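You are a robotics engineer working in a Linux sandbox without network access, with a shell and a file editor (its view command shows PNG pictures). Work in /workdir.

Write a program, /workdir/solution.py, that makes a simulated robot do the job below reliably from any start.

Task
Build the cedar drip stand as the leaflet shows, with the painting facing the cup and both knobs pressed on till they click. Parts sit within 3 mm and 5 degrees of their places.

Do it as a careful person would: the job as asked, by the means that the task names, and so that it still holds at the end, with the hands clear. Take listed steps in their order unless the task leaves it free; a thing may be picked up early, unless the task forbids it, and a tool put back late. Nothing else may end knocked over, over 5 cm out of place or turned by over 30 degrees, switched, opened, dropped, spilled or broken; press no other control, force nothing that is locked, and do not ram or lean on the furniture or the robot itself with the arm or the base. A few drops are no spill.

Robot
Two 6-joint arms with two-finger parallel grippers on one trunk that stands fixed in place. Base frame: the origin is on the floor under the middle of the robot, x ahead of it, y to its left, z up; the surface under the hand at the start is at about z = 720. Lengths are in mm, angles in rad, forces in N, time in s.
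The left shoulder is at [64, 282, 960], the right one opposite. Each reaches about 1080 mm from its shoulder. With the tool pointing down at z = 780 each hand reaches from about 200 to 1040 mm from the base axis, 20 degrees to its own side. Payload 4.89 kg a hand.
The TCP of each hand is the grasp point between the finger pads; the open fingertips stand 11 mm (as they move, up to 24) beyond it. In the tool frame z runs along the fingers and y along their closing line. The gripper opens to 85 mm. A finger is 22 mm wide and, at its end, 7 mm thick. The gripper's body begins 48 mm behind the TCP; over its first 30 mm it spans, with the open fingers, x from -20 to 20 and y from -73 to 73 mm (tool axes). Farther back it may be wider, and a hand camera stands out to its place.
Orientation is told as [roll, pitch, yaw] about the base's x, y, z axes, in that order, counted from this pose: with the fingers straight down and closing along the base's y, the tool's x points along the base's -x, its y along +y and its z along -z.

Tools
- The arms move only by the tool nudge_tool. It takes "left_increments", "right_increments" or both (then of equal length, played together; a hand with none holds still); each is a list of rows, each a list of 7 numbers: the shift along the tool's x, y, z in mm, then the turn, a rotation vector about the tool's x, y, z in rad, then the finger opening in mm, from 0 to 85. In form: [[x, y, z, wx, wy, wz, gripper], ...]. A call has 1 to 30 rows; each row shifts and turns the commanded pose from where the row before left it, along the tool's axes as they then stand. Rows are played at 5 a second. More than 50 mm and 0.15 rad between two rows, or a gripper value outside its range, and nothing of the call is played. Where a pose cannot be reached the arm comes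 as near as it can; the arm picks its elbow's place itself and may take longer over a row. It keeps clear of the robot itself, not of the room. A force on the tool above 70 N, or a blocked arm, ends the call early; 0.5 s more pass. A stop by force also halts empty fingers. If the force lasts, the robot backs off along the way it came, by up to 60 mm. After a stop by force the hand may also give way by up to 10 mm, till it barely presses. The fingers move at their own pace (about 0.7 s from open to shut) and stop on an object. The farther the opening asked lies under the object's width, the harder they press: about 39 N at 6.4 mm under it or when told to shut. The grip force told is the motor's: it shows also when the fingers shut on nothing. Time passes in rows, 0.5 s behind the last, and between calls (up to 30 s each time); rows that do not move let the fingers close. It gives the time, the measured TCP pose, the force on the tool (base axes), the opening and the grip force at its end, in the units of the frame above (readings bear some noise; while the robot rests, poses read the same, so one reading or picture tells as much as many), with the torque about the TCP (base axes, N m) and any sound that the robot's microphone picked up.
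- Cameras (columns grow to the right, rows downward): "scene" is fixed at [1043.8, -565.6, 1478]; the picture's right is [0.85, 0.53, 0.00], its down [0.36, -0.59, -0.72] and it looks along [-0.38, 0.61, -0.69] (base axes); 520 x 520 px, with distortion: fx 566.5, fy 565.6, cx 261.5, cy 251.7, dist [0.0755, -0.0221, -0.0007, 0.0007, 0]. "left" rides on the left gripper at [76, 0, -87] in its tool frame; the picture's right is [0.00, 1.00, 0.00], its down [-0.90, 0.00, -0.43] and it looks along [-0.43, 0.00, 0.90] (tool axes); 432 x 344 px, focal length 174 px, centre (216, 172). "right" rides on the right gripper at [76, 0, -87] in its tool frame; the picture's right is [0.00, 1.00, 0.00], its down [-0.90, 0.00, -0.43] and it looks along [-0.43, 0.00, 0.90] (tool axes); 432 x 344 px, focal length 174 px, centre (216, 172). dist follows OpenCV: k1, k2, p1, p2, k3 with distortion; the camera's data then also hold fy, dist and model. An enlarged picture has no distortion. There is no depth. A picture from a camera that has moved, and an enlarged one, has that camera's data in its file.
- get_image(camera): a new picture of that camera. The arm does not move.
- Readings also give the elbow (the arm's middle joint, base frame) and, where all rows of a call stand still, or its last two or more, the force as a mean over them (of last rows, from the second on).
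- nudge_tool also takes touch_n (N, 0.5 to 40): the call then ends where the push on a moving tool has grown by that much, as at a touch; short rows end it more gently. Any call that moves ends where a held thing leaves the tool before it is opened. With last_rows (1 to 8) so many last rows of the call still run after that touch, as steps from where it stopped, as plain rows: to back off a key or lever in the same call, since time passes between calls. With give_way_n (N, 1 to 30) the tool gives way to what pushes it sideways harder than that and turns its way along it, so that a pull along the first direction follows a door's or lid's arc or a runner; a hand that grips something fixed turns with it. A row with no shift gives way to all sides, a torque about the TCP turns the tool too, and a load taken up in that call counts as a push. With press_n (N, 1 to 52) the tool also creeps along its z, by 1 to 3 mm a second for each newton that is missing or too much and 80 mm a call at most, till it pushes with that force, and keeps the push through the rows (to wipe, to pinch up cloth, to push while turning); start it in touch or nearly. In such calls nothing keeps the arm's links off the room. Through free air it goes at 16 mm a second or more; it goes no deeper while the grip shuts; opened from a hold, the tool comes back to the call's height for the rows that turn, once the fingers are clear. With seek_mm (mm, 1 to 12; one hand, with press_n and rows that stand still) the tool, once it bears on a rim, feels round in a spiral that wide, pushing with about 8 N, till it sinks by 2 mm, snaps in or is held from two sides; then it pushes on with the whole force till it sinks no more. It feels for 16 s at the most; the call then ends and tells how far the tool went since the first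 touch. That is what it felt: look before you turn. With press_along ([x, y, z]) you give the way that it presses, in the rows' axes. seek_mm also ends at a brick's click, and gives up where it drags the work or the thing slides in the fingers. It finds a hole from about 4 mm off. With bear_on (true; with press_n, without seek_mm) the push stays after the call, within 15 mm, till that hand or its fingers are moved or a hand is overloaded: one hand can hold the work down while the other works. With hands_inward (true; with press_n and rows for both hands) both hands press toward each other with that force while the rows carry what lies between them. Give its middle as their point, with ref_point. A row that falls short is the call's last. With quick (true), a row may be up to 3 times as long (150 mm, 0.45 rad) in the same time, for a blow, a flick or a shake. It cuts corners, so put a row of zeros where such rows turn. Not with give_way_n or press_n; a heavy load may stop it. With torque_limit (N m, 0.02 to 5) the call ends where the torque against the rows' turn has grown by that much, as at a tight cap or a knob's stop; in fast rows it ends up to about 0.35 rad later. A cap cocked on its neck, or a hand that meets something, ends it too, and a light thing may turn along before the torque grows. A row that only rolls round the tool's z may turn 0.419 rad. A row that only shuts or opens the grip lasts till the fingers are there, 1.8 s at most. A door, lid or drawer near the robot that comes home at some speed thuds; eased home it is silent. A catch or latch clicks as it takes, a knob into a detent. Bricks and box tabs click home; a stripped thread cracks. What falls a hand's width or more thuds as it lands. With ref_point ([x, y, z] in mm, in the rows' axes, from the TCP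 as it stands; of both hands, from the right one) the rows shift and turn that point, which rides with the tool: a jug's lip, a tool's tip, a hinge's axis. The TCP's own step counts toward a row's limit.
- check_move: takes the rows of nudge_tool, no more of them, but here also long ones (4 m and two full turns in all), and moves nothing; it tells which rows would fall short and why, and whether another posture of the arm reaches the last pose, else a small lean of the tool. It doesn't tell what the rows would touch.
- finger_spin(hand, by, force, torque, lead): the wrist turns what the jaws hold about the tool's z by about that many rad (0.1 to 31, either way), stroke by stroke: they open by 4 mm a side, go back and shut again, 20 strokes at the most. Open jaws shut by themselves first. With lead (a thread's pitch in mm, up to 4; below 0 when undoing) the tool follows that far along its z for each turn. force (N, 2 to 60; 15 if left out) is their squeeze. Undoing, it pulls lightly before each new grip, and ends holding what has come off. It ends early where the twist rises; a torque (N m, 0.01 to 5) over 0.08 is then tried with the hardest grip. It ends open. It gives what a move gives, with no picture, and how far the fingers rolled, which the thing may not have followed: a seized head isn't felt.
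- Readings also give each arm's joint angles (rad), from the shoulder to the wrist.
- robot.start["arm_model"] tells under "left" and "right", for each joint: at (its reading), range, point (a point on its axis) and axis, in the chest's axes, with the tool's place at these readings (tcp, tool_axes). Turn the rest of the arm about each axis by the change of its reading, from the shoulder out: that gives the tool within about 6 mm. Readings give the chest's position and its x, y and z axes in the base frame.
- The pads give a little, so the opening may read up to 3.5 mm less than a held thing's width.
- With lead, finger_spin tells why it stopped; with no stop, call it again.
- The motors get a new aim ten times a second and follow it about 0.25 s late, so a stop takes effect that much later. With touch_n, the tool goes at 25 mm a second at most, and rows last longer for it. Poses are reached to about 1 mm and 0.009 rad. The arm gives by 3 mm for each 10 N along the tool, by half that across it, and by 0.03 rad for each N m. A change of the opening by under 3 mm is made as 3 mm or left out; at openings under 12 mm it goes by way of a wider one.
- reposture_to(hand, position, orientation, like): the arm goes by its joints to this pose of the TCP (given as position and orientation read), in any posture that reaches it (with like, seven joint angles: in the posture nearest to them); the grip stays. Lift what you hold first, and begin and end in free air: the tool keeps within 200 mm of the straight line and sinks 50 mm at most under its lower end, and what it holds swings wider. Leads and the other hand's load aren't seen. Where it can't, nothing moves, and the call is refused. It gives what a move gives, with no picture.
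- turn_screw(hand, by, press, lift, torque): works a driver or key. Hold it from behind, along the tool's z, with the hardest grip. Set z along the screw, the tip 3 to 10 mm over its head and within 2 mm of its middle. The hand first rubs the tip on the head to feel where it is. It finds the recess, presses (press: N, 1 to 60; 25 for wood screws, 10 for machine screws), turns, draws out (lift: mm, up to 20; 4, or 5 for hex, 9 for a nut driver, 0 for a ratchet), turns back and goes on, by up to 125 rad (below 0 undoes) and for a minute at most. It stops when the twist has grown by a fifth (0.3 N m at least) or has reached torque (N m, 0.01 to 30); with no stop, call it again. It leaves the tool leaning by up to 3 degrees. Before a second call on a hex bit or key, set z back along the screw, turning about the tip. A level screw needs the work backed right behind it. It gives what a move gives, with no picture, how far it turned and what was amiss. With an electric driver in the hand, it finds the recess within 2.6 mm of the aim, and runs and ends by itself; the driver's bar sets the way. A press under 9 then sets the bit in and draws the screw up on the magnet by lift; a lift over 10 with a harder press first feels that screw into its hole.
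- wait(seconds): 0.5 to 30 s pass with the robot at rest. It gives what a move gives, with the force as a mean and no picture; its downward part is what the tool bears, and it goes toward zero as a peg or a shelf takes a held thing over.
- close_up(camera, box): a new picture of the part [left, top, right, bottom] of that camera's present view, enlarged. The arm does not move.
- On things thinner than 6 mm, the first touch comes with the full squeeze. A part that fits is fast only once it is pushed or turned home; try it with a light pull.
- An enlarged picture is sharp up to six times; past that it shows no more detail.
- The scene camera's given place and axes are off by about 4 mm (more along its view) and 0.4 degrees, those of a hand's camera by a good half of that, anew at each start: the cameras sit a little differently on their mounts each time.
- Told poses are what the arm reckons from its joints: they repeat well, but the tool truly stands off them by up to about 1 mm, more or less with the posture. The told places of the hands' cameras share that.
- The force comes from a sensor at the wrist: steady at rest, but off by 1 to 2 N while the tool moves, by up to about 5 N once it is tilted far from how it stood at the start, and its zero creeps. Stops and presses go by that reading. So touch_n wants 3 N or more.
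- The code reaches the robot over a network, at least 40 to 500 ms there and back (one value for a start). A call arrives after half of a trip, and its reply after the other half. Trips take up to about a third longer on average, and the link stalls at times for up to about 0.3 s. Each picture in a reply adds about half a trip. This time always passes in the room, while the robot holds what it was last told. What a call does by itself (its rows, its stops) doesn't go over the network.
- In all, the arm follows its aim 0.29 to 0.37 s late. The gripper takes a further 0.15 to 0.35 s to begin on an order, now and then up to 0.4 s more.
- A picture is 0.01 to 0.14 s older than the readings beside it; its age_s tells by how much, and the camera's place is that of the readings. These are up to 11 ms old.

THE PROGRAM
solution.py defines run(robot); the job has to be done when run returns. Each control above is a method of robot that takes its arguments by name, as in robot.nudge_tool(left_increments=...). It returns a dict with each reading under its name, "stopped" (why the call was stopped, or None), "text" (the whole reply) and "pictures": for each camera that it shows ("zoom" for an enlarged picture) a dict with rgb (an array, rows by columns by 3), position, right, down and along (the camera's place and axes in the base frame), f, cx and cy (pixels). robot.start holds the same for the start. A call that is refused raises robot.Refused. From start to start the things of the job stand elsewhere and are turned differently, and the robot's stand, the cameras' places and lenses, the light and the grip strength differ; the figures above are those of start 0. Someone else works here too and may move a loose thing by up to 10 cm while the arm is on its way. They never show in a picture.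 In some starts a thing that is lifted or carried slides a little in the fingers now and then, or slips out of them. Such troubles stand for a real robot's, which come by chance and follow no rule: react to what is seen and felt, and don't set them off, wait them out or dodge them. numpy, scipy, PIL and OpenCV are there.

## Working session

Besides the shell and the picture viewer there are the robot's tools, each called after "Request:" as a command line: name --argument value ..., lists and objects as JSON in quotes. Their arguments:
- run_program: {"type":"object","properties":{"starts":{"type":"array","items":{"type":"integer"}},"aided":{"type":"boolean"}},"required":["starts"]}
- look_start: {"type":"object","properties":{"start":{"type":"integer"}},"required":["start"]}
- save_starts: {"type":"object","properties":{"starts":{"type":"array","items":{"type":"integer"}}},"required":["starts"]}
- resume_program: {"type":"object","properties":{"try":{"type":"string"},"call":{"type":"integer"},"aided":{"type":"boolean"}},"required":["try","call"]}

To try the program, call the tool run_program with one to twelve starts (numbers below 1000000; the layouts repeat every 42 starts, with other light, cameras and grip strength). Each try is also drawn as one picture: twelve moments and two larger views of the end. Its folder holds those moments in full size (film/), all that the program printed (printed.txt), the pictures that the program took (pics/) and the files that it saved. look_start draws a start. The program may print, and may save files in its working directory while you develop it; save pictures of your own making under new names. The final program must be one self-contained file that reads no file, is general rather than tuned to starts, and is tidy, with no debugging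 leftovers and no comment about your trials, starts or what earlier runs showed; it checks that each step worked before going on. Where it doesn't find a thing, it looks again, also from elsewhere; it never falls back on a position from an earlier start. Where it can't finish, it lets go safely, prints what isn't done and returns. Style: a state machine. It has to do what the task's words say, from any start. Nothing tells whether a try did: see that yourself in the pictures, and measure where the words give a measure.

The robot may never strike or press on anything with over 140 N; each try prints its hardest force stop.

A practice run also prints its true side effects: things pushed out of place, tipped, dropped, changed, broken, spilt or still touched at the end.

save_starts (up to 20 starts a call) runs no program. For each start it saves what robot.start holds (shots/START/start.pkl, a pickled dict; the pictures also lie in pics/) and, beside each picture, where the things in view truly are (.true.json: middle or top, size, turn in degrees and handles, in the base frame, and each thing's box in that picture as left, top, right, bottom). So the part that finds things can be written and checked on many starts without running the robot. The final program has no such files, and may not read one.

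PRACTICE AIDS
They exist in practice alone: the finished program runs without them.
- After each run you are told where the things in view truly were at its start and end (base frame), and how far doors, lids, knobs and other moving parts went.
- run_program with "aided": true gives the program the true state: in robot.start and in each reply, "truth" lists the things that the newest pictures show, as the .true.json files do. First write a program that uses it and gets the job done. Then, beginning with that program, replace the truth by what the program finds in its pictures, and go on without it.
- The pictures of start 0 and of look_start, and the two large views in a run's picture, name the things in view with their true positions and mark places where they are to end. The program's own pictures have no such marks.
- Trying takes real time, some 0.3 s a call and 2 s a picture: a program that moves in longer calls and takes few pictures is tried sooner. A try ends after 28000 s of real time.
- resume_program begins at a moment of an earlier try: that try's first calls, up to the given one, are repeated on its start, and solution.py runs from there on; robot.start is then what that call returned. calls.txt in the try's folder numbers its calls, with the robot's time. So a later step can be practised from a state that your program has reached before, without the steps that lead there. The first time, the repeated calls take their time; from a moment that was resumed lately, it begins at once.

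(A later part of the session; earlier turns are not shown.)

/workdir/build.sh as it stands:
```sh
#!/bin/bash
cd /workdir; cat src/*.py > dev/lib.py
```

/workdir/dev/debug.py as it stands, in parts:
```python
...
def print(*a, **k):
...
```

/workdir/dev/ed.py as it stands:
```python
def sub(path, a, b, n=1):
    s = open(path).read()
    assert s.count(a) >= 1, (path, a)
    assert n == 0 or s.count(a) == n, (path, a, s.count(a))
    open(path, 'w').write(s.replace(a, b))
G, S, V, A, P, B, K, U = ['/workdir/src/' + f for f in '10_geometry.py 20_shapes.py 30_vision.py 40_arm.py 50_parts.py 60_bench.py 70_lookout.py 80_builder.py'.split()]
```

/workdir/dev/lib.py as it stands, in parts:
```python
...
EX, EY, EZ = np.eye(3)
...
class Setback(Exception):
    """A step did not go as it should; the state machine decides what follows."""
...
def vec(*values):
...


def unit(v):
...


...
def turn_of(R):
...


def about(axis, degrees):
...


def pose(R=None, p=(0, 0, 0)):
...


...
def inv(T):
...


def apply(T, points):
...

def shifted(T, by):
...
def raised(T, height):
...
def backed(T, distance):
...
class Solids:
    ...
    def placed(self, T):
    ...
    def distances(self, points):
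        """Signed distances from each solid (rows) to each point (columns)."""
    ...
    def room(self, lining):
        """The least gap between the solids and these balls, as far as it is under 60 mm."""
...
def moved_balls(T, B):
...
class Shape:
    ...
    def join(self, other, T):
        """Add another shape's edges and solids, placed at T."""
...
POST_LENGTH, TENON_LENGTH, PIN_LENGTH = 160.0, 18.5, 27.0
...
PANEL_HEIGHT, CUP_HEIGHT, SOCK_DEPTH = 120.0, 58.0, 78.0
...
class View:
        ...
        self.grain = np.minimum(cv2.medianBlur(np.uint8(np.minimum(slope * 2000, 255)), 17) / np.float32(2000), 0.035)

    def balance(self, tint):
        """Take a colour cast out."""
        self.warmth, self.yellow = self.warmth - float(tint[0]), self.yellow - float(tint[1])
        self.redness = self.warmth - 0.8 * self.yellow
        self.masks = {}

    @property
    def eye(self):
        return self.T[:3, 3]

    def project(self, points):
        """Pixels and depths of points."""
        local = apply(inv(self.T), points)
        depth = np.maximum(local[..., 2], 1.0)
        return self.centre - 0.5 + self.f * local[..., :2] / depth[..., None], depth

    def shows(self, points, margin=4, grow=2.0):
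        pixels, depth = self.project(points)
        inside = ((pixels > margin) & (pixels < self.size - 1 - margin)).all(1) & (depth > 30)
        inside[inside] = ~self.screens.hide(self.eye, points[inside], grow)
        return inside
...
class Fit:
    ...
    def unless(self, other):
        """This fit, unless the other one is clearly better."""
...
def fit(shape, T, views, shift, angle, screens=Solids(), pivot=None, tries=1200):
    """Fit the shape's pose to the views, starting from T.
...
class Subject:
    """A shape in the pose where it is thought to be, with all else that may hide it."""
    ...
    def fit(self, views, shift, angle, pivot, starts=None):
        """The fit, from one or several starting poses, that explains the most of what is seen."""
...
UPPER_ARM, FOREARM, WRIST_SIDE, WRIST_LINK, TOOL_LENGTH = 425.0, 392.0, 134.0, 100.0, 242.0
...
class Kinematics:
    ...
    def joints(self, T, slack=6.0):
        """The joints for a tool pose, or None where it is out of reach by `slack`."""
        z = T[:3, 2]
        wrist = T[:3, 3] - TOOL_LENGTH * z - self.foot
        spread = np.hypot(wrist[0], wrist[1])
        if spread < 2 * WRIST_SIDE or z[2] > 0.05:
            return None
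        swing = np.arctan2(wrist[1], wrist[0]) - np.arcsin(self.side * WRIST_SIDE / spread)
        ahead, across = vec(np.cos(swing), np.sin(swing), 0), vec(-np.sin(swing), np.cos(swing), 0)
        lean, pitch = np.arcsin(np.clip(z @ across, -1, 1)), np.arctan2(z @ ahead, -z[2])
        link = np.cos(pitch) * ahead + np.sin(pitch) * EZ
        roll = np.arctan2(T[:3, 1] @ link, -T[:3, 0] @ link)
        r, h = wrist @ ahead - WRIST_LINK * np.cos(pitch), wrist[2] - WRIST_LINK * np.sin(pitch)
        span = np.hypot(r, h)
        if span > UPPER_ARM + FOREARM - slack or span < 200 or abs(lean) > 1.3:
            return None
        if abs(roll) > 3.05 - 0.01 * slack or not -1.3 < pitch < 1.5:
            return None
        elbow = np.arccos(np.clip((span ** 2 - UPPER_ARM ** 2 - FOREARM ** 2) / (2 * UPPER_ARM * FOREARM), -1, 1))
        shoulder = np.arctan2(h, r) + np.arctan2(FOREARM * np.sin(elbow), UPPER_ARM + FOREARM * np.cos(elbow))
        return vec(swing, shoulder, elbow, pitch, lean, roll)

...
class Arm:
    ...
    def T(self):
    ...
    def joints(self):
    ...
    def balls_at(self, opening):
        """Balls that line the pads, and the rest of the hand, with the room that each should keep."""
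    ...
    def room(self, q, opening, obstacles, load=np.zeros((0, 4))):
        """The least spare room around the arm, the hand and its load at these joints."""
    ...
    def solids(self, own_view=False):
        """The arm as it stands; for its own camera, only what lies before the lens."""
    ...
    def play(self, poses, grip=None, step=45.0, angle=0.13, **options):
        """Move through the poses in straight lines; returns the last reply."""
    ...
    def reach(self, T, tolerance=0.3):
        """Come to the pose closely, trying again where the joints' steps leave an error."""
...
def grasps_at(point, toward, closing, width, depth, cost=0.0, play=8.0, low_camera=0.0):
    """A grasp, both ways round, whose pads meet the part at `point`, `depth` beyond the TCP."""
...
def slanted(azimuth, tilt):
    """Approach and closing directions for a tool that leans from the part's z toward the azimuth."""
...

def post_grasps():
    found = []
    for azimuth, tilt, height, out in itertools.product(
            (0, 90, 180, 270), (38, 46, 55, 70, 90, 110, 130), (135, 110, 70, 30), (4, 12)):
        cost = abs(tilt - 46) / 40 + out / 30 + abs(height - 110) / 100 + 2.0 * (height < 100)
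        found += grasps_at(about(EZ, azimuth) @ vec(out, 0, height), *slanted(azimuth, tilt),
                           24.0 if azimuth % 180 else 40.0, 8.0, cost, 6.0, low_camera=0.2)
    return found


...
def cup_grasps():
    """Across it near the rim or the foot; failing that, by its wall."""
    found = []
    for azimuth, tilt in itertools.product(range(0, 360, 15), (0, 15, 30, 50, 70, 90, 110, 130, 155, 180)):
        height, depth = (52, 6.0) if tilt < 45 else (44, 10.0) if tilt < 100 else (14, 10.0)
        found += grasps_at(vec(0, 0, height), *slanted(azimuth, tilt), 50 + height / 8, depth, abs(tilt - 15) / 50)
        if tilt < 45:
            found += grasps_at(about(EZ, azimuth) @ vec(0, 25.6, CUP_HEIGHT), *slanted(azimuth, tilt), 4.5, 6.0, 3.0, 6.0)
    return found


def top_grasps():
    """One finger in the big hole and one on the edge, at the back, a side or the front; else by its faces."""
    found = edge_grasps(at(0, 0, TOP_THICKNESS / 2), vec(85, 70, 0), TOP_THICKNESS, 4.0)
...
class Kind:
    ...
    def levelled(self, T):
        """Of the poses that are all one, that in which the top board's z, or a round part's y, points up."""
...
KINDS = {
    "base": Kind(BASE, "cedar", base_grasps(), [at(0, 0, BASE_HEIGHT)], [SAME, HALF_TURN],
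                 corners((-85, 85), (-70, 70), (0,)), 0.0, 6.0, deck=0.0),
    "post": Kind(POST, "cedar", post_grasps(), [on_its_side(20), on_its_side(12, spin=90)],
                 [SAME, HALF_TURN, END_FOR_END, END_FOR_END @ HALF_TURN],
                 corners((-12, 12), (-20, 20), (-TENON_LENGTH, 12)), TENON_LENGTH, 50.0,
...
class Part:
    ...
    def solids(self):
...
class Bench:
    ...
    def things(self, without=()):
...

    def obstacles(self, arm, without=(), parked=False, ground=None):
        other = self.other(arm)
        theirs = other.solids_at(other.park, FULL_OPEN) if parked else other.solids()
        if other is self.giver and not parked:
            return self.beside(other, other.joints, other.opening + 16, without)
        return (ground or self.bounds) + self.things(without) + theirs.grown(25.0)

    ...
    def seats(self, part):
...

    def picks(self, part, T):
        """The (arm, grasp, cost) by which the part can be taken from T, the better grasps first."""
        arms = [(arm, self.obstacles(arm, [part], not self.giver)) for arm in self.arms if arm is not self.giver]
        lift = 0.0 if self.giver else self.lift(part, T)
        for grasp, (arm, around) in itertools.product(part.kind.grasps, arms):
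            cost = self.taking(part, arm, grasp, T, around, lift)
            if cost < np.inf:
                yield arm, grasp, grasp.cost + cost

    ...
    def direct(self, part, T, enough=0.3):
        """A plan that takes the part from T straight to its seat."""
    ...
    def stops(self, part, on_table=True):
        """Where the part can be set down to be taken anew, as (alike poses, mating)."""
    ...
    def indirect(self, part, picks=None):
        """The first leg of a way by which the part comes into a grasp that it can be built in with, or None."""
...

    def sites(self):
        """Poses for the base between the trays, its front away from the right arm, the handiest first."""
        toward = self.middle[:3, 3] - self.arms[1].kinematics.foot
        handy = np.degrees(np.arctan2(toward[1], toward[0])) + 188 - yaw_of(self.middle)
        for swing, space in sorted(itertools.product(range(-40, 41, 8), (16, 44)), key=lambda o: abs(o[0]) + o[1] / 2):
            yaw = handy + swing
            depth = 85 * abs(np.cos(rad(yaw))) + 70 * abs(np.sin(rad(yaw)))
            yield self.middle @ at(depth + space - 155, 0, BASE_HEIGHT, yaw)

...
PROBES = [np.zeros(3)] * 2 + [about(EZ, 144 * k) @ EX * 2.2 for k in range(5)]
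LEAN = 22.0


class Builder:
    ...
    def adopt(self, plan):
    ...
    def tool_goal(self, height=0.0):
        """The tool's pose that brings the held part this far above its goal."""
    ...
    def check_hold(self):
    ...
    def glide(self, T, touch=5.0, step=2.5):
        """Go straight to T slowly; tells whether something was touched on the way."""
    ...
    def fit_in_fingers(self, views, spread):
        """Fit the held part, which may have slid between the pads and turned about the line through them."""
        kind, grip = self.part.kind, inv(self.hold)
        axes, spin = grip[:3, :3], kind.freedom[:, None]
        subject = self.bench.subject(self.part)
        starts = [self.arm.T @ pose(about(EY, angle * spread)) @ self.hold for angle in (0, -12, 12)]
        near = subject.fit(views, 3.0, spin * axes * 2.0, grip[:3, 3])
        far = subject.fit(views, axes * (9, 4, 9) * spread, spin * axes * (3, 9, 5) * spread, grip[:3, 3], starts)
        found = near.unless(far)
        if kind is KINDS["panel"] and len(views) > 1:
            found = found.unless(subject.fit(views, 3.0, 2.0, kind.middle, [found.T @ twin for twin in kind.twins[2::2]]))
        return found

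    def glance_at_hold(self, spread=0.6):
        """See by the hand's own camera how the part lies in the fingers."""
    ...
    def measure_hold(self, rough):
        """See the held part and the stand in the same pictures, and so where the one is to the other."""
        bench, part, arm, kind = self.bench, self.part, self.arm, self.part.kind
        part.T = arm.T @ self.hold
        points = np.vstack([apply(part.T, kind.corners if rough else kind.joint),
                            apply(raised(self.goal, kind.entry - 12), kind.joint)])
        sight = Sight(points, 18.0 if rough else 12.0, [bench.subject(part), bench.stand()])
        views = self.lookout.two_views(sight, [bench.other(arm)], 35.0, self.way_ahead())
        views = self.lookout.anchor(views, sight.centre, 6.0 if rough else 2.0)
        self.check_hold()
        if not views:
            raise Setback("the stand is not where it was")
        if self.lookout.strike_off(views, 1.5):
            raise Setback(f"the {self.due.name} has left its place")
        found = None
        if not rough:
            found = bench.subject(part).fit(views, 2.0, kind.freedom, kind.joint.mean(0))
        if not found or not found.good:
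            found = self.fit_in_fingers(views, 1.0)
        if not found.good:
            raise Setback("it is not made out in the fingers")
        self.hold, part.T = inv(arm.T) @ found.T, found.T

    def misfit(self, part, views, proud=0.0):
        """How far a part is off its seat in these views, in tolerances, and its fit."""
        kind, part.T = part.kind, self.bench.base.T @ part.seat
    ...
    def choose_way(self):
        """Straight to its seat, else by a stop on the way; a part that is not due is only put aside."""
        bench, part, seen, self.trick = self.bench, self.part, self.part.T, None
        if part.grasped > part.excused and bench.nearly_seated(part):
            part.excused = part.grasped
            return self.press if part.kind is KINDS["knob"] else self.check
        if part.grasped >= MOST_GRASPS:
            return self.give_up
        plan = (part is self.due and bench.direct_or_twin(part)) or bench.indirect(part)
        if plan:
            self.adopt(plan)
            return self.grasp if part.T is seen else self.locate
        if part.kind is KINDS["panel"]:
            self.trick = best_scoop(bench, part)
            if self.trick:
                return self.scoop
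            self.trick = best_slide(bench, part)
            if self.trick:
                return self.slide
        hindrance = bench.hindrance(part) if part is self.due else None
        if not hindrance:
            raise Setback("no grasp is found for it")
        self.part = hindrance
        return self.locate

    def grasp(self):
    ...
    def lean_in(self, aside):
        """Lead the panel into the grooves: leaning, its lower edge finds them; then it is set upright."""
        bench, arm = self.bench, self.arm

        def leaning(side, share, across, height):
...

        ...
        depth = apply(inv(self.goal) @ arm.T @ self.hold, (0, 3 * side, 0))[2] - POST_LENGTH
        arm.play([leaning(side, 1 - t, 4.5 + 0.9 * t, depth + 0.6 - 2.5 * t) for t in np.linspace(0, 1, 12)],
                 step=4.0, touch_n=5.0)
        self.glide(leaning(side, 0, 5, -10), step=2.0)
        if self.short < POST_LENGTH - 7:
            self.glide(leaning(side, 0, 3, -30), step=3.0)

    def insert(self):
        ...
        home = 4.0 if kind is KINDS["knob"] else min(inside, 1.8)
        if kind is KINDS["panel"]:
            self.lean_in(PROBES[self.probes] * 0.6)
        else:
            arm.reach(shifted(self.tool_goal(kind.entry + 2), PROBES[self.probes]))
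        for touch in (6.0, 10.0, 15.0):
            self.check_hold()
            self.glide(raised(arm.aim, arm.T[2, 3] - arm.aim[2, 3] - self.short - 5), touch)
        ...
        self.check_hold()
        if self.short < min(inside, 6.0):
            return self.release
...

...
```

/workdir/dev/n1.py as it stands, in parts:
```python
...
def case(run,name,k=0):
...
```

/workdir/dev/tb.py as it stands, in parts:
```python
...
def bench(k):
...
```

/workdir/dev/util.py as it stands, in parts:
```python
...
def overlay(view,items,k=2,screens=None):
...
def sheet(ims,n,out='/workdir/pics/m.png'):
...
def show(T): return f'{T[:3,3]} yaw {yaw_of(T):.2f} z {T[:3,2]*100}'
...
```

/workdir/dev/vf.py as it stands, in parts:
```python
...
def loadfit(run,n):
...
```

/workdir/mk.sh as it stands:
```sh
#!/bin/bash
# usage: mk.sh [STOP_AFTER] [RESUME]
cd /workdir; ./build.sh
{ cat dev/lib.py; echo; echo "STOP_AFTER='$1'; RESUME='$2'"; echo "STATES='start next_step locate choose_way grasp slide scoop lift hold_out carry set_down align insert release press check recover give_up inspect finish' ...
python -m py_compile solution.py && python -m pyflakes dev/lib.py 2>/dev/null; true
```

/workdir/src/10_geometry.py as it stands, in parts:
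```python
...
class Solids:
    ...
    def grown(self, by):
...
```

View /workdir/pics/m.png

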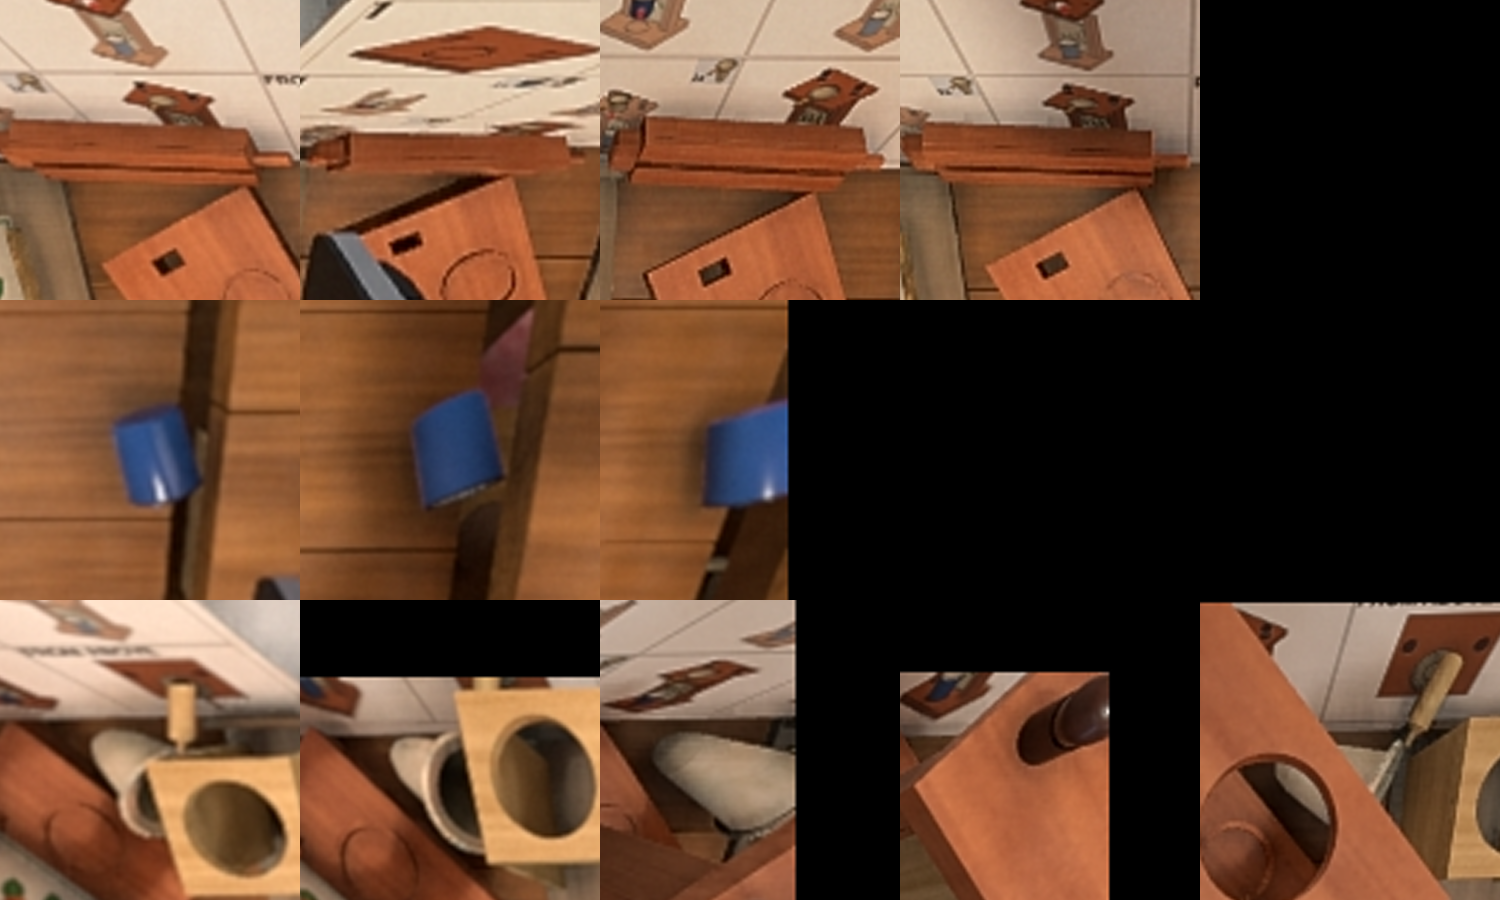

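```bash
cd /workdir/dev && grep -n "def make_leaflet" -A14 ../src/20_shapes.py; grep -n "def make_sock" -A22 ../src/20_shapes.py;  grep -n "def make_cup" -A14 ../src/20_shapes.py; sed -n '/^class Solids/,/^def balls/p' ../src/10_geometry.py; cat > s4.py <<'E'
from n1 import *
CASES=[('032_start58','second post',0),('032_start46','cup',0),('032_start46','sock',0),('021_start7','cup',0),('021_start11','first knob',0)]
if __name__=='__main__':
  for run,name,k in CASES:
    b,be,part=case(run,name,k); print('==',run,name,show(part.T)); fx=be.fixtures
    for g in (0,3,6,10):
        be.fixtures=fx.grown(-g); picks=list(be.picks(part,part.T)); print('   shrunk',g,'picks',len(picks))
        for arm,gr,c in sorted(picks,key=lambda p:p[2])[:2]: print('     ',arm.name,round(c,2),gr.T[:3,3],gr.T[:3,2],(part.T@gr.T)[:3,2])
        if picks: print('     plan',be.direct(part,part.T) is not None, be.indirect(part) is not None); break
E
python s4.py
```

```text
231:def make_leaflet():
232-    """Origin in the middle of the sheet's foot; it faces +x and leans back on its prop."""
233-    s = Shape("any", 8.0)
234-    s.face(apply(SHEET, [(0, -210, 0), (0, 210, 0), (0, 210, 302), (0, -210, 302)]), SHEET[:3, 0])
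235-    s.solid(Solids.box((-4, 5), (-210, 210), (0, 304), SHEET))
236-    s.solid(Solids.box((-195, -70), (-210, 210), (0, 130)), screen=False)
237-    return s
238-
239-
240-def make_bowl():
241-    """The white collecting cup, which is only to be kept clear of."""
242-    s = Shape("any", 4.0, 0.55)
243-    s.circle(50, 50, (0, 1), (-1, 0))
244-    s.solid(Solids.cylinder(52, (0, 50)))
245-    return s
210:def make_sock():
211-    """Origin under the middle of the ring, the handle toward -y."""
212-    s = Shape("any", 2.0, 0.5)
213-    s.hoops.append((34.5, 3.3, 3.3))
214-    s.lathe([(8, -75), (13.4, -65), (17.4, -55), (29, -4)], step=3.0)
215-    s.lathe([(7, 51), (7, 85)], HANDLE, 0.8)
216-    s.circle(6, 88.3, (1, 0), (0, -1), HANDLE, 1.0)
217-    s.solid(Solids.cylinder(38, (0, 6)) + Solids.cylinder(7, (46, 88), HANDLE) + Solids.cylinder(28, (-26, 0))
218-            + Solids.cylinder(22, (-52, -26)) + Solids.cylinder(15, (-SOCK_DEPTH, -52)), screen=False)
219-    s.screens += Solids.cylinder(37, (1, 4.2)) + Solids.cylinder(23, (-28, 1)) + Solids.cylinder(17, (-55, -28))
220-    return s
221-
222-
223-def make_tray():
224-    """Origin in the middle of the top face; the lip is at the -x end."""
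225-    s = Shape("grey", 8.0, 0.35)
226-    s.block((-155, 155), (-120, 120), (-TRAY_HEIGHT, 0), without=[(2, 0), (0, 0)])
227-    s.block((-155, -147), (-120, 120), (0, 22), without=[(2, 0)])
228-    return s
229-
230-
231-def make_leaflet():
232-    """Origin in the middle of the sheet's foot; it faces +x and leans back on its prop."""
170:def make_cup():
171-    """Origin in the middle of the foot."""
172-    s = Shape("any", 2.0, 0.65)
173-    s.lathe([(24.9, 3.5), (27.6, CUP_HEIGHT - 2)])
174-    s.circle(28.4, CUP_HEIGHT, (0.5, 1), (-1, 0))
175-    s.circle(25.1, CUP_HEIGHT, (0, 1), (1, 0))
176-    s.circle(24.7, 2.3, (1, -0.05), (0, 1))
177-    s.solid(Solids.cylinder(26, (0, CUP_HEIGHT / 2)) + Solids.cylinder(28, (CUP_HEIGHT / 2, CUP_HEIGHT)), False)
178-    return s
179-
180-
181-def make_top():
182-    """Origin in the middle of the underside; the pin holes lie toward +y."""
183-    s = Shape("cedar", 4.0)
184-    z, r = (0, TOP_THICKNESS), SOCK_HOLE_RADIUS
class Solids:
    """Boxes with rounded edges; a cylinder is a box that is rounded all round."""

    def __init__(self, poses=(), halves=(), radii=()):
        self.poses = np.array(poses, float).reshape(-1, 4, 4)
        self.halves = np.array(halves, float).reshape(-1, 3)
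        self.radii = np.array(radii, float).reshape(-1)

    @staticmethod
    def box(x, y, z, T=np.eye(4), radius=0.0):
        low, high = np.array([x, y, z], float).T
        return Solids([T @ pose(p=(low + high) / 2)], [abs(high - low) / 2], [radius])

    @staticmethod
    def cylinder(radius, z, T=np.eye(4)):
        return Solids.box((-radius, radius), (-radius, radius), z, T, radius)

    def __add__(self, other):
        return Solids(np.concatenate([self.poses, other.poses]),
                      np.concatenate([self.halves, other.halves]),
                      np.concatenate([self.radii, other.radii]))

    def placed(self, T):
        return Solids(T @ self.poses, self.halves, self.radii)

    def local(self, points):
        offsets = np.einsum("bi,bij->bj", self.poses[:, :3, 3], self.poses[:, :3, :3])
        return points @ self.poses[:, :3, :3] - offsets[:, None]

    def grown(self, by):
        return Solids(self.poses, self.halves + by, self.radii + by * (self.radii > 0))

    def distances(self, points):
        """Signed distances from each solid (rows) to each point (columns)."""
        d = abs(self.local(points)) - self.halves[:, None]
        r = self.radii[:, None]
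        u, v, w = d[..., 0] + r, d[..., 1] + r, d[..., 2]
        side = np.sqrt(np.maximum(u, 0) ** 2 + np.maximum(v, 0) ** 2) + np.minimum(np.maximum(u, v), 0) - r
        return np.sqrt(np.maximum(side, 0) ** 2 + np.maximum(w, 0) ** 2) + np.minimum(np.maximum(side, w), 0)

    def room(self, lining):
        """The least gap between the solids and these balls, as far as it is under 60 mm."""
        rough = self.distances(lining[::8, :3]) - lining[::8, 3]
        near = rough.min(1) < 160
        close = Solids(self.poses[near], self.halves[near], self.radii[near])
        return (close.distances(lining[:, :3]) - lining[:, 3]).min(initial=60.0)

    def hide(self, eye, points, grow=0.0):
        """Which of the points the solids hide from the eye."""
        return (self.hits(eye, points, grow) < 1).any(0)

    def hits(self, eye, points, grow=0.0):
        """After what share of the way from the eye to each point (columns) each solid (rows) is met."""
        start = self.local(eye[None])
        way = self.local(points) - start
        way[abs(way) < 1e-6] = 1e-6
        half = np.maximum(self.halves + grow, 0.05)[:, None]
        a, b = (-half - start) / way, (half - start) / way
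        enter, leave = np.minimum(a, b).max(2), np.maximum(a, b).min(2)
        round_ = self.radii > 0
        if round_.any():
            s, w = start[round_, :, :2], way[round_, :, :2]
            ww, sw = (w * w).sum(2), (s * w).sum(2)
            room = sw * sw - ww * ((s * s).sum(2) - half[round_, :, 0] ** 2)
            root = np.sqrt(np.maximum(room, 0))
            enter[round_] = np.maximum(enter[round_], (-sw - root) / ww)
            leave[round_] = np.minimum(leave[round_], (-sw + root) / ww)
        return np.where((enter < leave) & (leave > 0), enter, np.inf)


def balls(solids, size):
== 032_start58 second post [ 621.69 -184.52  759.45] yaw -0.39 z [ 3.24 99.86 -4.26]
   shrunk 0 picks 0
   shrunk 3 picks 0
   shrunk 6 picks 0
   shrunk 10 picks 0
== 032_start46 cup [589.49 457.66 744.86] yaw 108.74 z [94.59 32.09  4.69]
   shrunk 0 picks 0
   shrunk 3 picks 0
   shrunk 6 picks 0
   shrunk 10 picks 0
== 032_start46 sock [639.99  25.26 756.12] yaw -81.89 z [42.25 85.23 30.83]
   shrunk 0 picks 0
   shrunk 3 picks 0
   shrunk 6 picks 2
      right 1.95 [ 10.08 -74.79  15.46] [-0.72  0.34 -0.6 ] [ 0.02 -0.38 -0.92]
      right 2.88 [ 14.4  -76.84  19.08] [-0.72  0.34 -0.6 ] [ 0.02 -0.38 -0.92]
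     plan False True
== 021_start7 cup [931.91 482.7  743.93] yaw 69.95 z [ 93.58 -34.16   8.74]
   shrunk 0 picks 0
   shrunk 3 picks 0
   shrunk 6 picks 0
   shrunk 10 picks 0
== 021_start11 first knob [834.63 -95.74 741.54] yaw 169.55 z [ 16.5   89.5  -41.43]
   shrunk 0 picks 0
   shrunk 3 picks 0
   shrunk 6 picks 0
   shrunk 10 picks 50
      right 1.77 [ 0.   15.86 12.23] [-0.   -0.94  0.34] [-0.01 -0.08 -1.  ]
      right 1.77 [ 0.   15.86 12.23] [-0.   -0.94  0.34] [-0.01 -0.08 -1.  ]
     plan False True
```

```bash
cd /workdir && python - <<'E'
import glob,re
for f in sorted(glob.glob('runs/0[123]*/log.txt')):
    if int(f[5:8])<18: continue
    L=open(f).read().split('\n')
    for i,l in enumerate(L):
        if l.startswith('== insert [panel]'):
            out=[]
            for m in L[i+1:i+30]:
                if m.startswith('==') or m.startswith('!!'): out.append(m[:14]); break
                if 'touch_n' in m:
                    s=re.search(r'stopped in row (\d+)',m); out.append(re.search(r'n=(\d+)',m).group(1)+('/S'+s.group(1) if s else ''))
                if 'DEV short' in m: out.append('['+m.split()[-1]+']')
            print(f[5:16],' '.join(out))
E
grep -h -B1 -A0 "== release" runs/0[23]*/log.txt | grep -A1 "DEV short" | paste - - - 2>/dev/null | awk '{print $6,$7,$3}' | sort | awk '{k=$1" "$2; sub(/ call/,"",k); a[k]=a[k]" "$3} END{for(k in a) print k":"a[k]}'
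```

```text
018_start2/ 8 23 3 7 30 25/S25 [-0.0] == release [pa
018_start4/ 7/S7 23 4 7 30 24/S24 [0.2] == release [pa
018_start5/ 8/S8 23 4 7 30 25/S25 [0.5] == release [pa
018_start6/ 8/S8 23 3 7 30 24/S24 [0.4] == release [pa
018_start7/ 7/S6 17 4 7 30 25/S24 [0.9] == release [pa
021_start1/ 8/S8 23 4 7 30 24/S24 [0.5] == release [pa
024_start4/ 8/S8 23 4 7 30 25/S25 [0.4] == release [pa
028_start6/ 7/S6 15 4 7 30 24/S24 [0.1] == release [pa
029_start2/ 7/S7 23 4 7 30 24/S24 [0.3] == release [pa
030_start1/ 7/S6 23 4 7 30 25/S25 [0.7] == release [pa
031_start4/ 8/S8 23 4 7 30 25/S25 [0.2] == release [pa
032_start44 8/S8 23 4 7 30 24/S24 [0.1] == release [pa
032_start46 8/S7 23 4 7 30 25/S22 [6.1] 5/S4 [6.1] 5/S5 [6.1] == insert [pan
032_start46 8/S5 23/S14 13/S4 30/S6 [158.2] == insert [pan
032_start46 7/S5 23/S13 15/S14 30/S4 [152.4] 30/S18 [117.3] 30/S13 [98.0] !! SETBACK the
032_start46 8/S8 23 4 7 30 24/S24 [0.3] == release [pa
032_start50 8/S7 23 4 7 30 25/S24 [0.7] == release [pa
032_start60 7/S7 21 4 7 30 24/S24 [0.2] == release [pa
[first post]: -0.1 0.1 0.2 0.4 0.4 0.4 0.5 0.6 0.6 0.7 0.7 0.8 1.5
[first knob]: 0.4 0.5 1.5 1.5 1.7 1.8 1.8
[second post]: 0.2 0.7 0.7 0.7 0.7 0.8 0.8 1.0 1.2
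[panel]: 0.1 0.1 0.2 0.2 0.3 0.3 0.4 0.5 0.7 0.7
[second knob]: 1.3 1.3 1.7 1.8 1.8 1.9 2.0 2.0
[top board]: -0.1 -0.5 -0.5 -0.6 0.1 0.3 0.3 0.5 1.0
[sock]: -0.5 -0.6 -0.6 -1.2 -1.3 -1.6 -1.6 -2.0 0.2
[cup]: -0.0 -0.6 -3.1 -3.9 -4.0 -4.0 -4.1 -4.4 0.1 0.1 0.2 0.3 0.4 1.7
```

```bash
cd /workdir/dev && cat > /tmp/e1.py <<'E'
from ed import *
sub(A,"if span > UPPER_ARM + FOREARM - slack or span < 200 or abs(lean) > 1.3:","if not 200 < span < UPPER_ARM + FOREARM - slack or not 0.004 * slack - 1 < self.side * lean < 1.3:")
sub(P,'''def post_grasps():
    found = []
''','''def post_grasps():
    """Across its body, at any face; failing that, by its pin."""
    found = []
    for azimuth, tilt in itertools.product(range(15, 360, 30), (50, 75, 100)):
        found += grasps_at(vec(0, 0, POST_LENGTH + 19), *slanted(azimuth, tilt), 10.0, 16.0, 4.0, 5.0)
''')
sub(P,'''    """Across it near the rim or the foot; failing that, by its wall."""''','''    """Across it near the rim or the foot; failing that, by its wall or end to end."""''')
sub(P,'''4.5, 6.0, 3.0, 6.0)
    return found
''','''4.5, 6.0, 3.0, 6.0)
        elif tilt == 90:
            toward = slanted(azimuth, tilt)[0]
            found += grasps_at(vec(0, 0, CUP_HEIGHT / 2) - 14 * toward, toward, EZ, CUP_HEIGHT, 10.0, 3.5, 6.0)
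    return found
''')
sub(B,'''    def picks(self, part, T):
        """The (arm, grasp, cost) by which the part can be taken from T, the better grasps first."""
        arms = [(arm, self.obstacles(arm, [part], not self.giver)) for arm in self.arms if arm is not self.giver]
''','''    def picks(self, part, T, graze=0.0):
        """The (arm, grasp, cost) by which the part can be taken from T, the better grasps first."""
        arms = [(arm, self.obstacles(arm, [part], not self.giver, graze=graze))
                for arm in self.arms if arm is not self.giver]
''')
sub(B,'''    def obstacles(self, arm, without=(), parked=False, ground=None):
''','''    def obstacles(self, arm, without=(), parked=False, ground=None, graze=0.0):
        """All that the arm has to keep clear of; things on the table may be grazed by so much."""
''')
sub(B,"(ground or self.bounds) + self.things(without) + theirs","(ground or self.bounds) + self.things(without).grown(-graze) + theirs")
sub(B,'''    def sites(self):''','''    def grazing(self, part):
        """A plan for a part that lies so close to other things that the hand may have to brush them, or None."""
        for graze in (3.0, 6.0, 10.0):
            picks = list(self.picks(part, part.T, graze))
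            plan = picks and (self.plan(part, picks, self.seats(part), True) or self.indirect(part, picks))
            if plan:
                return plan
        return None

    def sites(self):''')
sub(U,'''        hindrance = bench.hindrance(part) if part is self.due else None
        if not hindrance:
            raise Setback("no grasp is found for it")
        self.part = hindrance
        return self.locate
''','''        if part is self.due and part is not bench.base:
            hindrance = bench.hindrance(part)
            if hindrance:
                self.part = hindrance
                return self.locate
            plan = bench.grazing(part)
            if plan:
                self.adopt(plan)
                return self.grasp
        raise Setback("no grasp is found for it")
''')
sub(U,"if part is self.due and part is not bench.base:\n            hindrance","if part is self.due:\n            hindrance")
sub(B,"self.plan(part, picks, self.seats(part), True) or self.indirect(part, picks))","self.plan(part, picks, self.seats(part), part is not self.base)\n                              or self.indirect(part, picks))")
sub(U,'''        axes, spin = grip[:3, :3], kind.freedom[:, None]
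        subject = self.bench.subject(self.part)
        starts = [self.arm.T @ pose(about(EY, angle * spread)) @ self.hold for angle in (0, -12, 12)]
        near = subject.fit(views, 3.0, spin * axes * 2.0, grip[:3, 3])
        far = subject.fit(views, axes * (9, 4, 9) * spread, spin * axes * (3, 9, 5) * spread, grip[:3, 3], starts)
        found = near.unless(far)
''','''        axes, spin, down = grip[:3, :3], kind.freedom[:, None], unit(-self.arm.T[2, :3] * (1, 0, 1) + 1e-6)
        subject = self.bench.subject(self.part)

        def slid(drops, angles):
            holds = [pose(about(EY, angle), down * drop) @ self.hold for drop in drops for angle in angles]
            starts = [self.arm.T @ hold for hold in holds if kind.shape.solids.placed(hold).room(PAD_BALLS) < 4]
            return subject.fit(views, axes * (9, 4, 9) * spread, spin * axes * (3, 9, 5) * spread, grip[:3, 3], starts)

        found = subject.fit(views, 3.0, spin * axes * 2.0, grip[:3, 3]).unless(slid([0], vec(0, -12, 12) * spread))
        if found.share < 0.65:
            found = found.unless(slid((0, 15, 30, 45), (0, -15, 15, -32, 32)))
''')
sub(U,'''        found = None
        if not rough:
            found = bench.subject(part).fit(views, 2.0, kind.freedom, kind.joint.mean(0))
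        if not found or not found.good:
            found = self.fit_in_fingers(views, 1.0)
        if not found.good:
            raise Setback("it is not made out in the fingers")
''','''        found = self.fit_in_fingers(views, 1.0)
        if not rough:
            fine = bench.subject(part).fit(views, 2.0, kind.freedom, kind.joint.mean(0))
            found = fine.unless(found) if fine.good else found
        if not found.good:
            raise Setback("it is not made out in the fingers")
''')
sub(U,'''        self.check_hold()
        self.glance_at_hold(1.5 if self.trick else 0.6)
''','''        self.check_hold()
        lowest = self.lowest
        self.glance_at_hold(1.5 if self.trick else 0.6)
        if not giver and self.lowest < lowest - 5:
            self.arm.play([raised(self.arm.aim, lowest - self.lowest)], step=12.0)
''')
sub(U,'''    @property
    def clicked(self):''','''    @property
    def lowest(self):
        """The height of the held part's lowest corner."""
        return apply(self.arm.T @ self.hold, self.part.kind.corners)[:, 2].min()

    @property
    def clicked(self):''')
sub(U,'''        """Lead the panel into the grooves: leaning, its lower edge finds them; then it is set upright."""''','''        """Lead the panel into the grooves, leaning till its lower edge finds them; tells whether that worked."""''')
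sub(U,'''        arm.play([leaning(side, 1 - t, 4.5 + 0.9 * t, depth + 0.6 - 2.5 * t) for t in np.linspace(0, 1, 12)],
                 step=4.0, touch_n=5.0)
        self.glide(leaning(side, 0, 5, -10), step=2.0)
        if self.short < POST_LENGTH - 7:
            self.glide(leaning(side, 0, 3, -30), step=3.0)
''','''        righting = [leaning(side, 1 - t, 4.5 + 0.9 * t, depth + 0.6 - 2.5 * t) for t in np.linspace(0, 1, 12)]
        if arm.play(righting, step=4.0, touch_n=5.0)["stopped"]:
            return False
        self.glide(leaning(side, 0, 5, -10), step=2.0)
        return self.short < POST_LENGTH - 7 and not self.glide(leaning(side, 0, 3, -30), step=3.0)
''')
sub(U,'''        if kind is KINDS["panel"]:
            self.lean_in(PROBES[self.probes] * 0.6)
        else:
            arm.reach(shifted(self.tool_goal(kind.entry + 2), PROBES[self.probes]))
        for touch in (6.0, 10.0, 15.0):
''','''        if kind is not KINDS["panel"]:
            arm.reach(shifted(self.tool_goal(kind.entry + 2), PROBES[self.probes]))
        lined_up = kind is not KINDS["panel"] or self.lean_in(PROBES[self.probes] * 0.6)
        for touch in (6.0, 10.0, 15.0) if lined_up else ():
''')
sub(U,"if self.short < min(inside, 6.0):","if self.short < min(inside, max(6.0, kind.entry / 6)):")
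sub(U,"LEAN = 22.0\n","LEAN = 22.0\nPAD_BALLS = np.array([(0, y, z, 11.0) for y in (-30, -15, 0, 15, 30) for z in (-3, 13)])\n")
E
PYTHONPATH=. python /tmp/e1.py && ../build.sh && grep -n "^POST_LENGTH\|^TENON\|^CUP_H\|PIN_LENGTH =\|PIN_LENGTH,.*=\|^SHEET" lib.py; cat > s5.py <<'E'
from s4 import *
for run,name,k in CASES:
    b,be,part=case(run,name,k); t=time.time()
    p=be.direct(part,part.T) or be.indirect(part); g=False
    if not p: p=be.grazing(part); g=True
    print(run,name,'graze' if g else '',p and (p.arm.name,round(p.cost,2),p.grasp.T[:3,3],(part.T@p.grasp.T)[:3,2],p.final,p.aloft,show(p.goal)),round(time.time()-t))
E
python s5.py
```

```text
315:POST_LENGTH, TENON_LENGTH, PIN_LENGTH = 160.0, 18.5, 27.0
321:SHEET = pose(about(EY, -30.0))
1267:                corners((-75, 75), (0, 40), (0, TOP_THICKNESS)), PIN_LENGTH, 35.0, stores=[(1, at(70, 0, 12, 90))],
032_start58 second post graze ('right', np.float64(5.41), array([19.52,  0.  , 67.26]), array([-0.79,  0.35, -0.5 ]), False, True, '[1011.85 -125.31  956.53] yaw -143.96 z [-67.37  71.25 -19.62]') 6
032_start46 cup  ('left', np.float64(8.16), array([-20.78,  12.  ,  29.  ]), array([-0.26,  0.83, -0.5 ]), False, False, '[453.53 369.07 744.7 ] yaw 17.17 z [ 49.91 -86.44   6.1 ]') 1
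032_start46 sock graze ('right', np.float64(1.95), array([ 10.08, -74.79,  15.46]), array([ 0.02, -0.38, -0.92]), False, True, '[898.61 -46.24 971.24] yaw -64.36 z [-84.78   6.37  52.65]') 6
021_start7 cup graze None 1
021_start11 first knob graze ('right', np.float64(4.65), array([ 0.  , 15.86, 12.23]), array([-0.01, -0.08, -1.  ]), False, False, '[ 660.   -240.04  739.2 ] yaw 0.00 z [  0.   -99.76   6.98]') 6
```

```bash
cd /workdir/dev && cat > s6.py <<'E'
from s4 import *
def why(be,part,grasps,top=6):
    out=[]
    for g in grasps:
        for arm in be.arms:
            G=part.T@g.T; q=arm.kinematics.joints(G,10.)
            if q is None: continue
            ob=be.obstacles(arm,[part],True)
            pads,rest=arm.balls_at(g.opening)
            d=[(ob.distances(moved_balls(G,x)[:,:3])-x[:,3]) for x in (pads,rest)]
            own=part.kind.shape.solids.room(moved_balls(g.T,arm.balls_at(g.width)[1]))
            r=arm.room(q,g.opening,ob)
            k=[np.unravel_index(x.argmin(),x.shape)[0] for x in d]
            out.append((r,arm.name,round(d[0].min(),1),ob.poses[k[0],:3,3].round(),round(d[1].min(),1),ob.poses[k[1],:3,3].round(),round(own,1),G[:3,2].round(2),g.width))
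    for o in sorted(out,key=lambda o:-o[0])[:top]: print('   ',round(o[0],1),*o[1:])
if __name__=='__main__':
  b,be,part=case(*CASES[0]); why(be,part,[g for g in part.kind.grasps if g.width==10])
  b,be,part=case(*CASES[3]); print(show(be.middle)); why(be,part,part.kind.grasps)
E
python s6.py
```

```text
    -9.3 left -9.3 [555. -66. 852.] -6.0 [695. 114. 823.] 13.7 [-0.24 -0.29 -0.93] 10.0
    -9.3 right -9.3 [555. -66. 852.] -5.5 [695. 114. 823.] 13.7 [-0.24 -0.29 -0.93] 10.0
    -9.3 left -9.3 [555. -66. 852.] 0.8 [555. -66. 852.] 13.7 [-0.24 -0.29 -0.93] 10.0
    -9.3 right -9.3 [555. -66. 852.] 0.8 [555. -66. 852.] 13.7 [-0.24 -0.29 -0.93] 10.0
    -9.3 left -9.3 [555. -66. 852.] 1.5 [555. -66. 852.] 3.2 [-0.23  0.14 -0.96] 10.0
    -9.3 left -9.3 [555. -66. 852.] 1.5 [555. -66. 852.] 3.2 [-0.23  0.14 -0.96] 10.0
[834.96 -66.23 720.  ] yaw -0.23 z [  0.   0. 100.]
    4.7 left 7.5 [988. 813. 820.] 27.8 [825.   0. 670.] 13.0 [ 0.34  0.8  -0.5 ] 58.0
    -0.7 left 7.5 [988. 813. 820.] -0.7 [825.   0. 670.] 13.0 [ 0.34  0.8  -0.5 ] 58.0
    -15.4 left -15.4 [825.   0. 670.] -12.4 [825.   0. 670.] 11.9 [ 0.34  0.8  -0.5 ] 55.5
    -15.4 left -15.4 [825.   0. 670.] -12.4 [825.   0. 670.] 11.9 [ 0.34  0.8  -0.5 ] 55.5
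    -20.0 left 4.4 [988. 813. 820.] 20.7 [988. 813. 820.] 13.0 [ 0.3   0.64 -0.7 ] 58.0
    -20.0 left 4.4 [988. 813. 820.] 20.7 [988. 813. 820.] 13.0 [ 0.3   0.64 -0.7 ] 58.0
```

```bash
cd /workdir/dev && cat > s7.py <<'E'
from s4 import *
b,be,part=case(*CASES[3]); picks=list(be.picks(part,part.T)); print(len(picks))
arm=be.arms[0]; ob=be.obstacles(arm,[part],True)
for g in part.kind.grasps:
    G=part.T@g.T; q=arm.kinematics.joints(G,10.)
    if q is not None and arm.room(q,g.opening,ob)>-1:
        print(g.width,np.degrees(q).round(),[None if (qq:=arm.kinematics.joints(T,10.)) is None else round(arm.room(qq,g.opening,ob),1) for T in (G,backed(G,27),backed(G,55),raised(G,20),raised(G,40))])
for arm,g,c in picks:
    for goals,m in itertools.islice(be.stops(part),40):
        f=be.plan(part,[(arm,g,c)],goals,m,.6)
        if f: print(show(f.goal), be.direct(part,part.kind.levelled(f.goal),.6) is not None)
E
python s7.py | head -20
```

```text
0
58.0 [ -2.  13.  50.  32.  54. 122.] [np.float64(4.7), np.float64(-15.6), None, np.float64(4.2), np.float64(7.5)]
58.0 [ -2.  13.  50.  32.  54. -58.] [np.float64(-0.7), np.float64(-15.6), None, np.float64(4.2), np.float64(7.5)]
```

```bash
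cd /workdir/dev && cat > s8.py <<'E'
from vf import *
import time
ims=[]
for run,n in (('032_start54',38),('032_start54',42),('032_start54',26),('032_start54',49)):
    d=loadfit(run,n); sub=Subject(d['shape'],d['T'],d['screens']); axes=d['shift']/np.linalg.norm(d['shift'],axis=0); R=d['T'][:3,:3]@axes
    tool=pose(R,apply(d['T'],d['pivot'])); hold=inv(tool)@d['T']; down=unit(-tool[2,:3]*(1,0,1))
    holds=[pose(about(EY,a),down*dr)@hold for dr in (0,15,30,45) for a in (0,-15,15,-32,32)]
    starts=[tool@h for h in holds if d['shape'].solids.placed(h).room(PAD_BALLS)<4]
    t=time.time(); f=sub.fit(d['views'],d['shift'],d['angle'],d['pivot'],starts); m=inv(d['T'])@f.T
    print(run,n,len(starts),round(d['share'],2),round(f.share,2),f.count,apply(m,d['pivot'])-d['pivot'],np.degrees(turn_of(m[:3,:3])),round(time.time()-t,1))
    for v in d['views']:
        im=overlay(v,[(d['shape'],f.T)],1,d['screens']); ims.append(cv2.resize(im,(int(im.shape[1]*330/im.shape[0]),330),interpolation=cv2.INTER_AREA))
sheet(ims,4)
E
python s8.py
```

```text
032_start54 38 20 0.51 0.68 306 [ -0.38   1.17 -49.47] [0.77 0.06 0.53] 1.0
032_start54 42 20 0.26 0.51 484 [  0.8   -0.67 -48.19] [ 0.28 -0.33  1.39] 2.5
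032_start54 26 20 0.44 0.44 1103 [ 0.15  2.79 -6.98] [ 1.27 -0.21  0.7 ] 3.4
032_start54 49 20 0.28 0.41 488 [ -0.51  -2.15 -46.72] [ 0.4  -0.32  0.74] 2.8
```

View /workdir/pics/m.png

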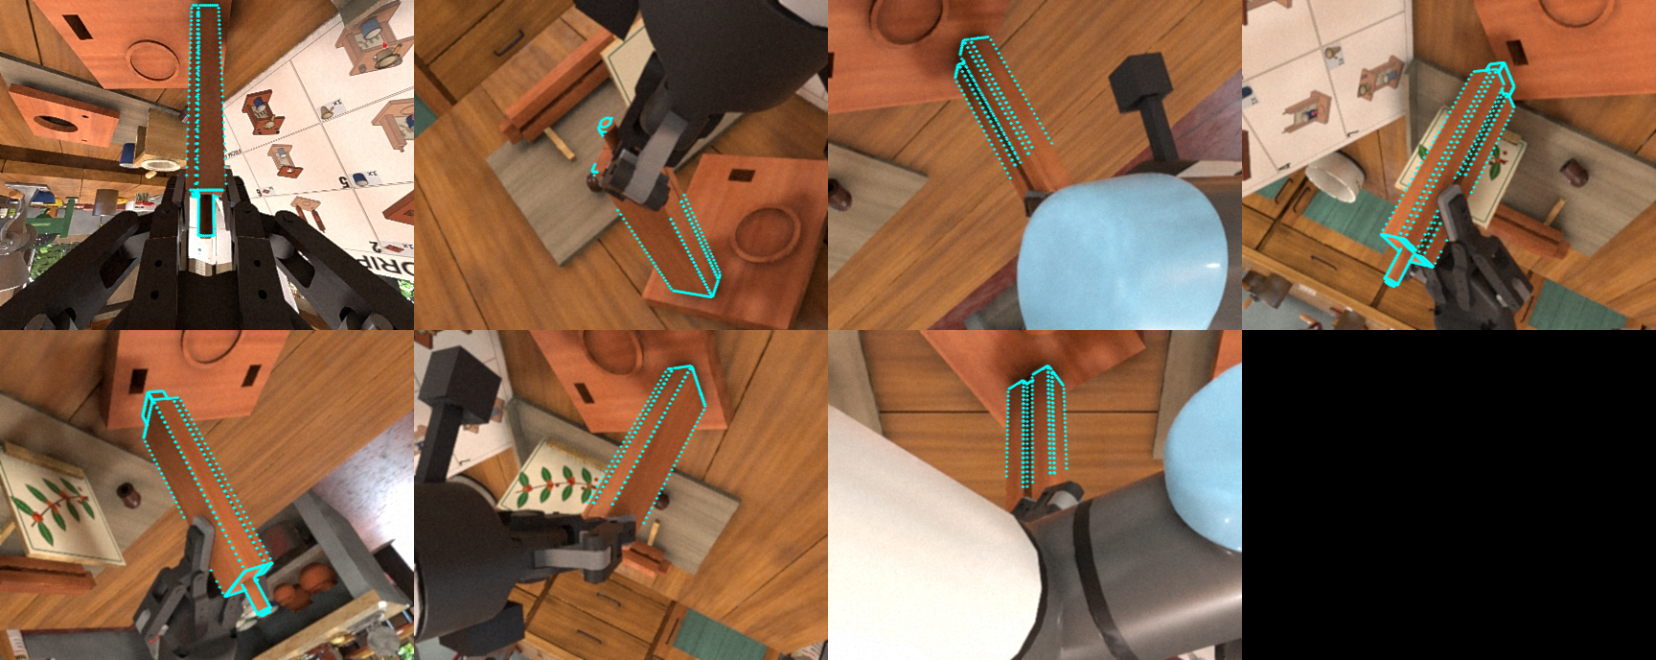

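```bash
cd /workdir && ./mk.sh && python dev/names.py | head -40
```

```text
undefined set()
unused []
self attrs undefined {'append', 'sort', 'HIGH', 'STEP', 'ROW', 'LOW'}
unused consts []
long [681, 789, 820, 1122, 1143, 1262, 1352, 1361, 1452, 1585, 1753, 1769, 1797, 2211, 2248, 2526, 2573]
```

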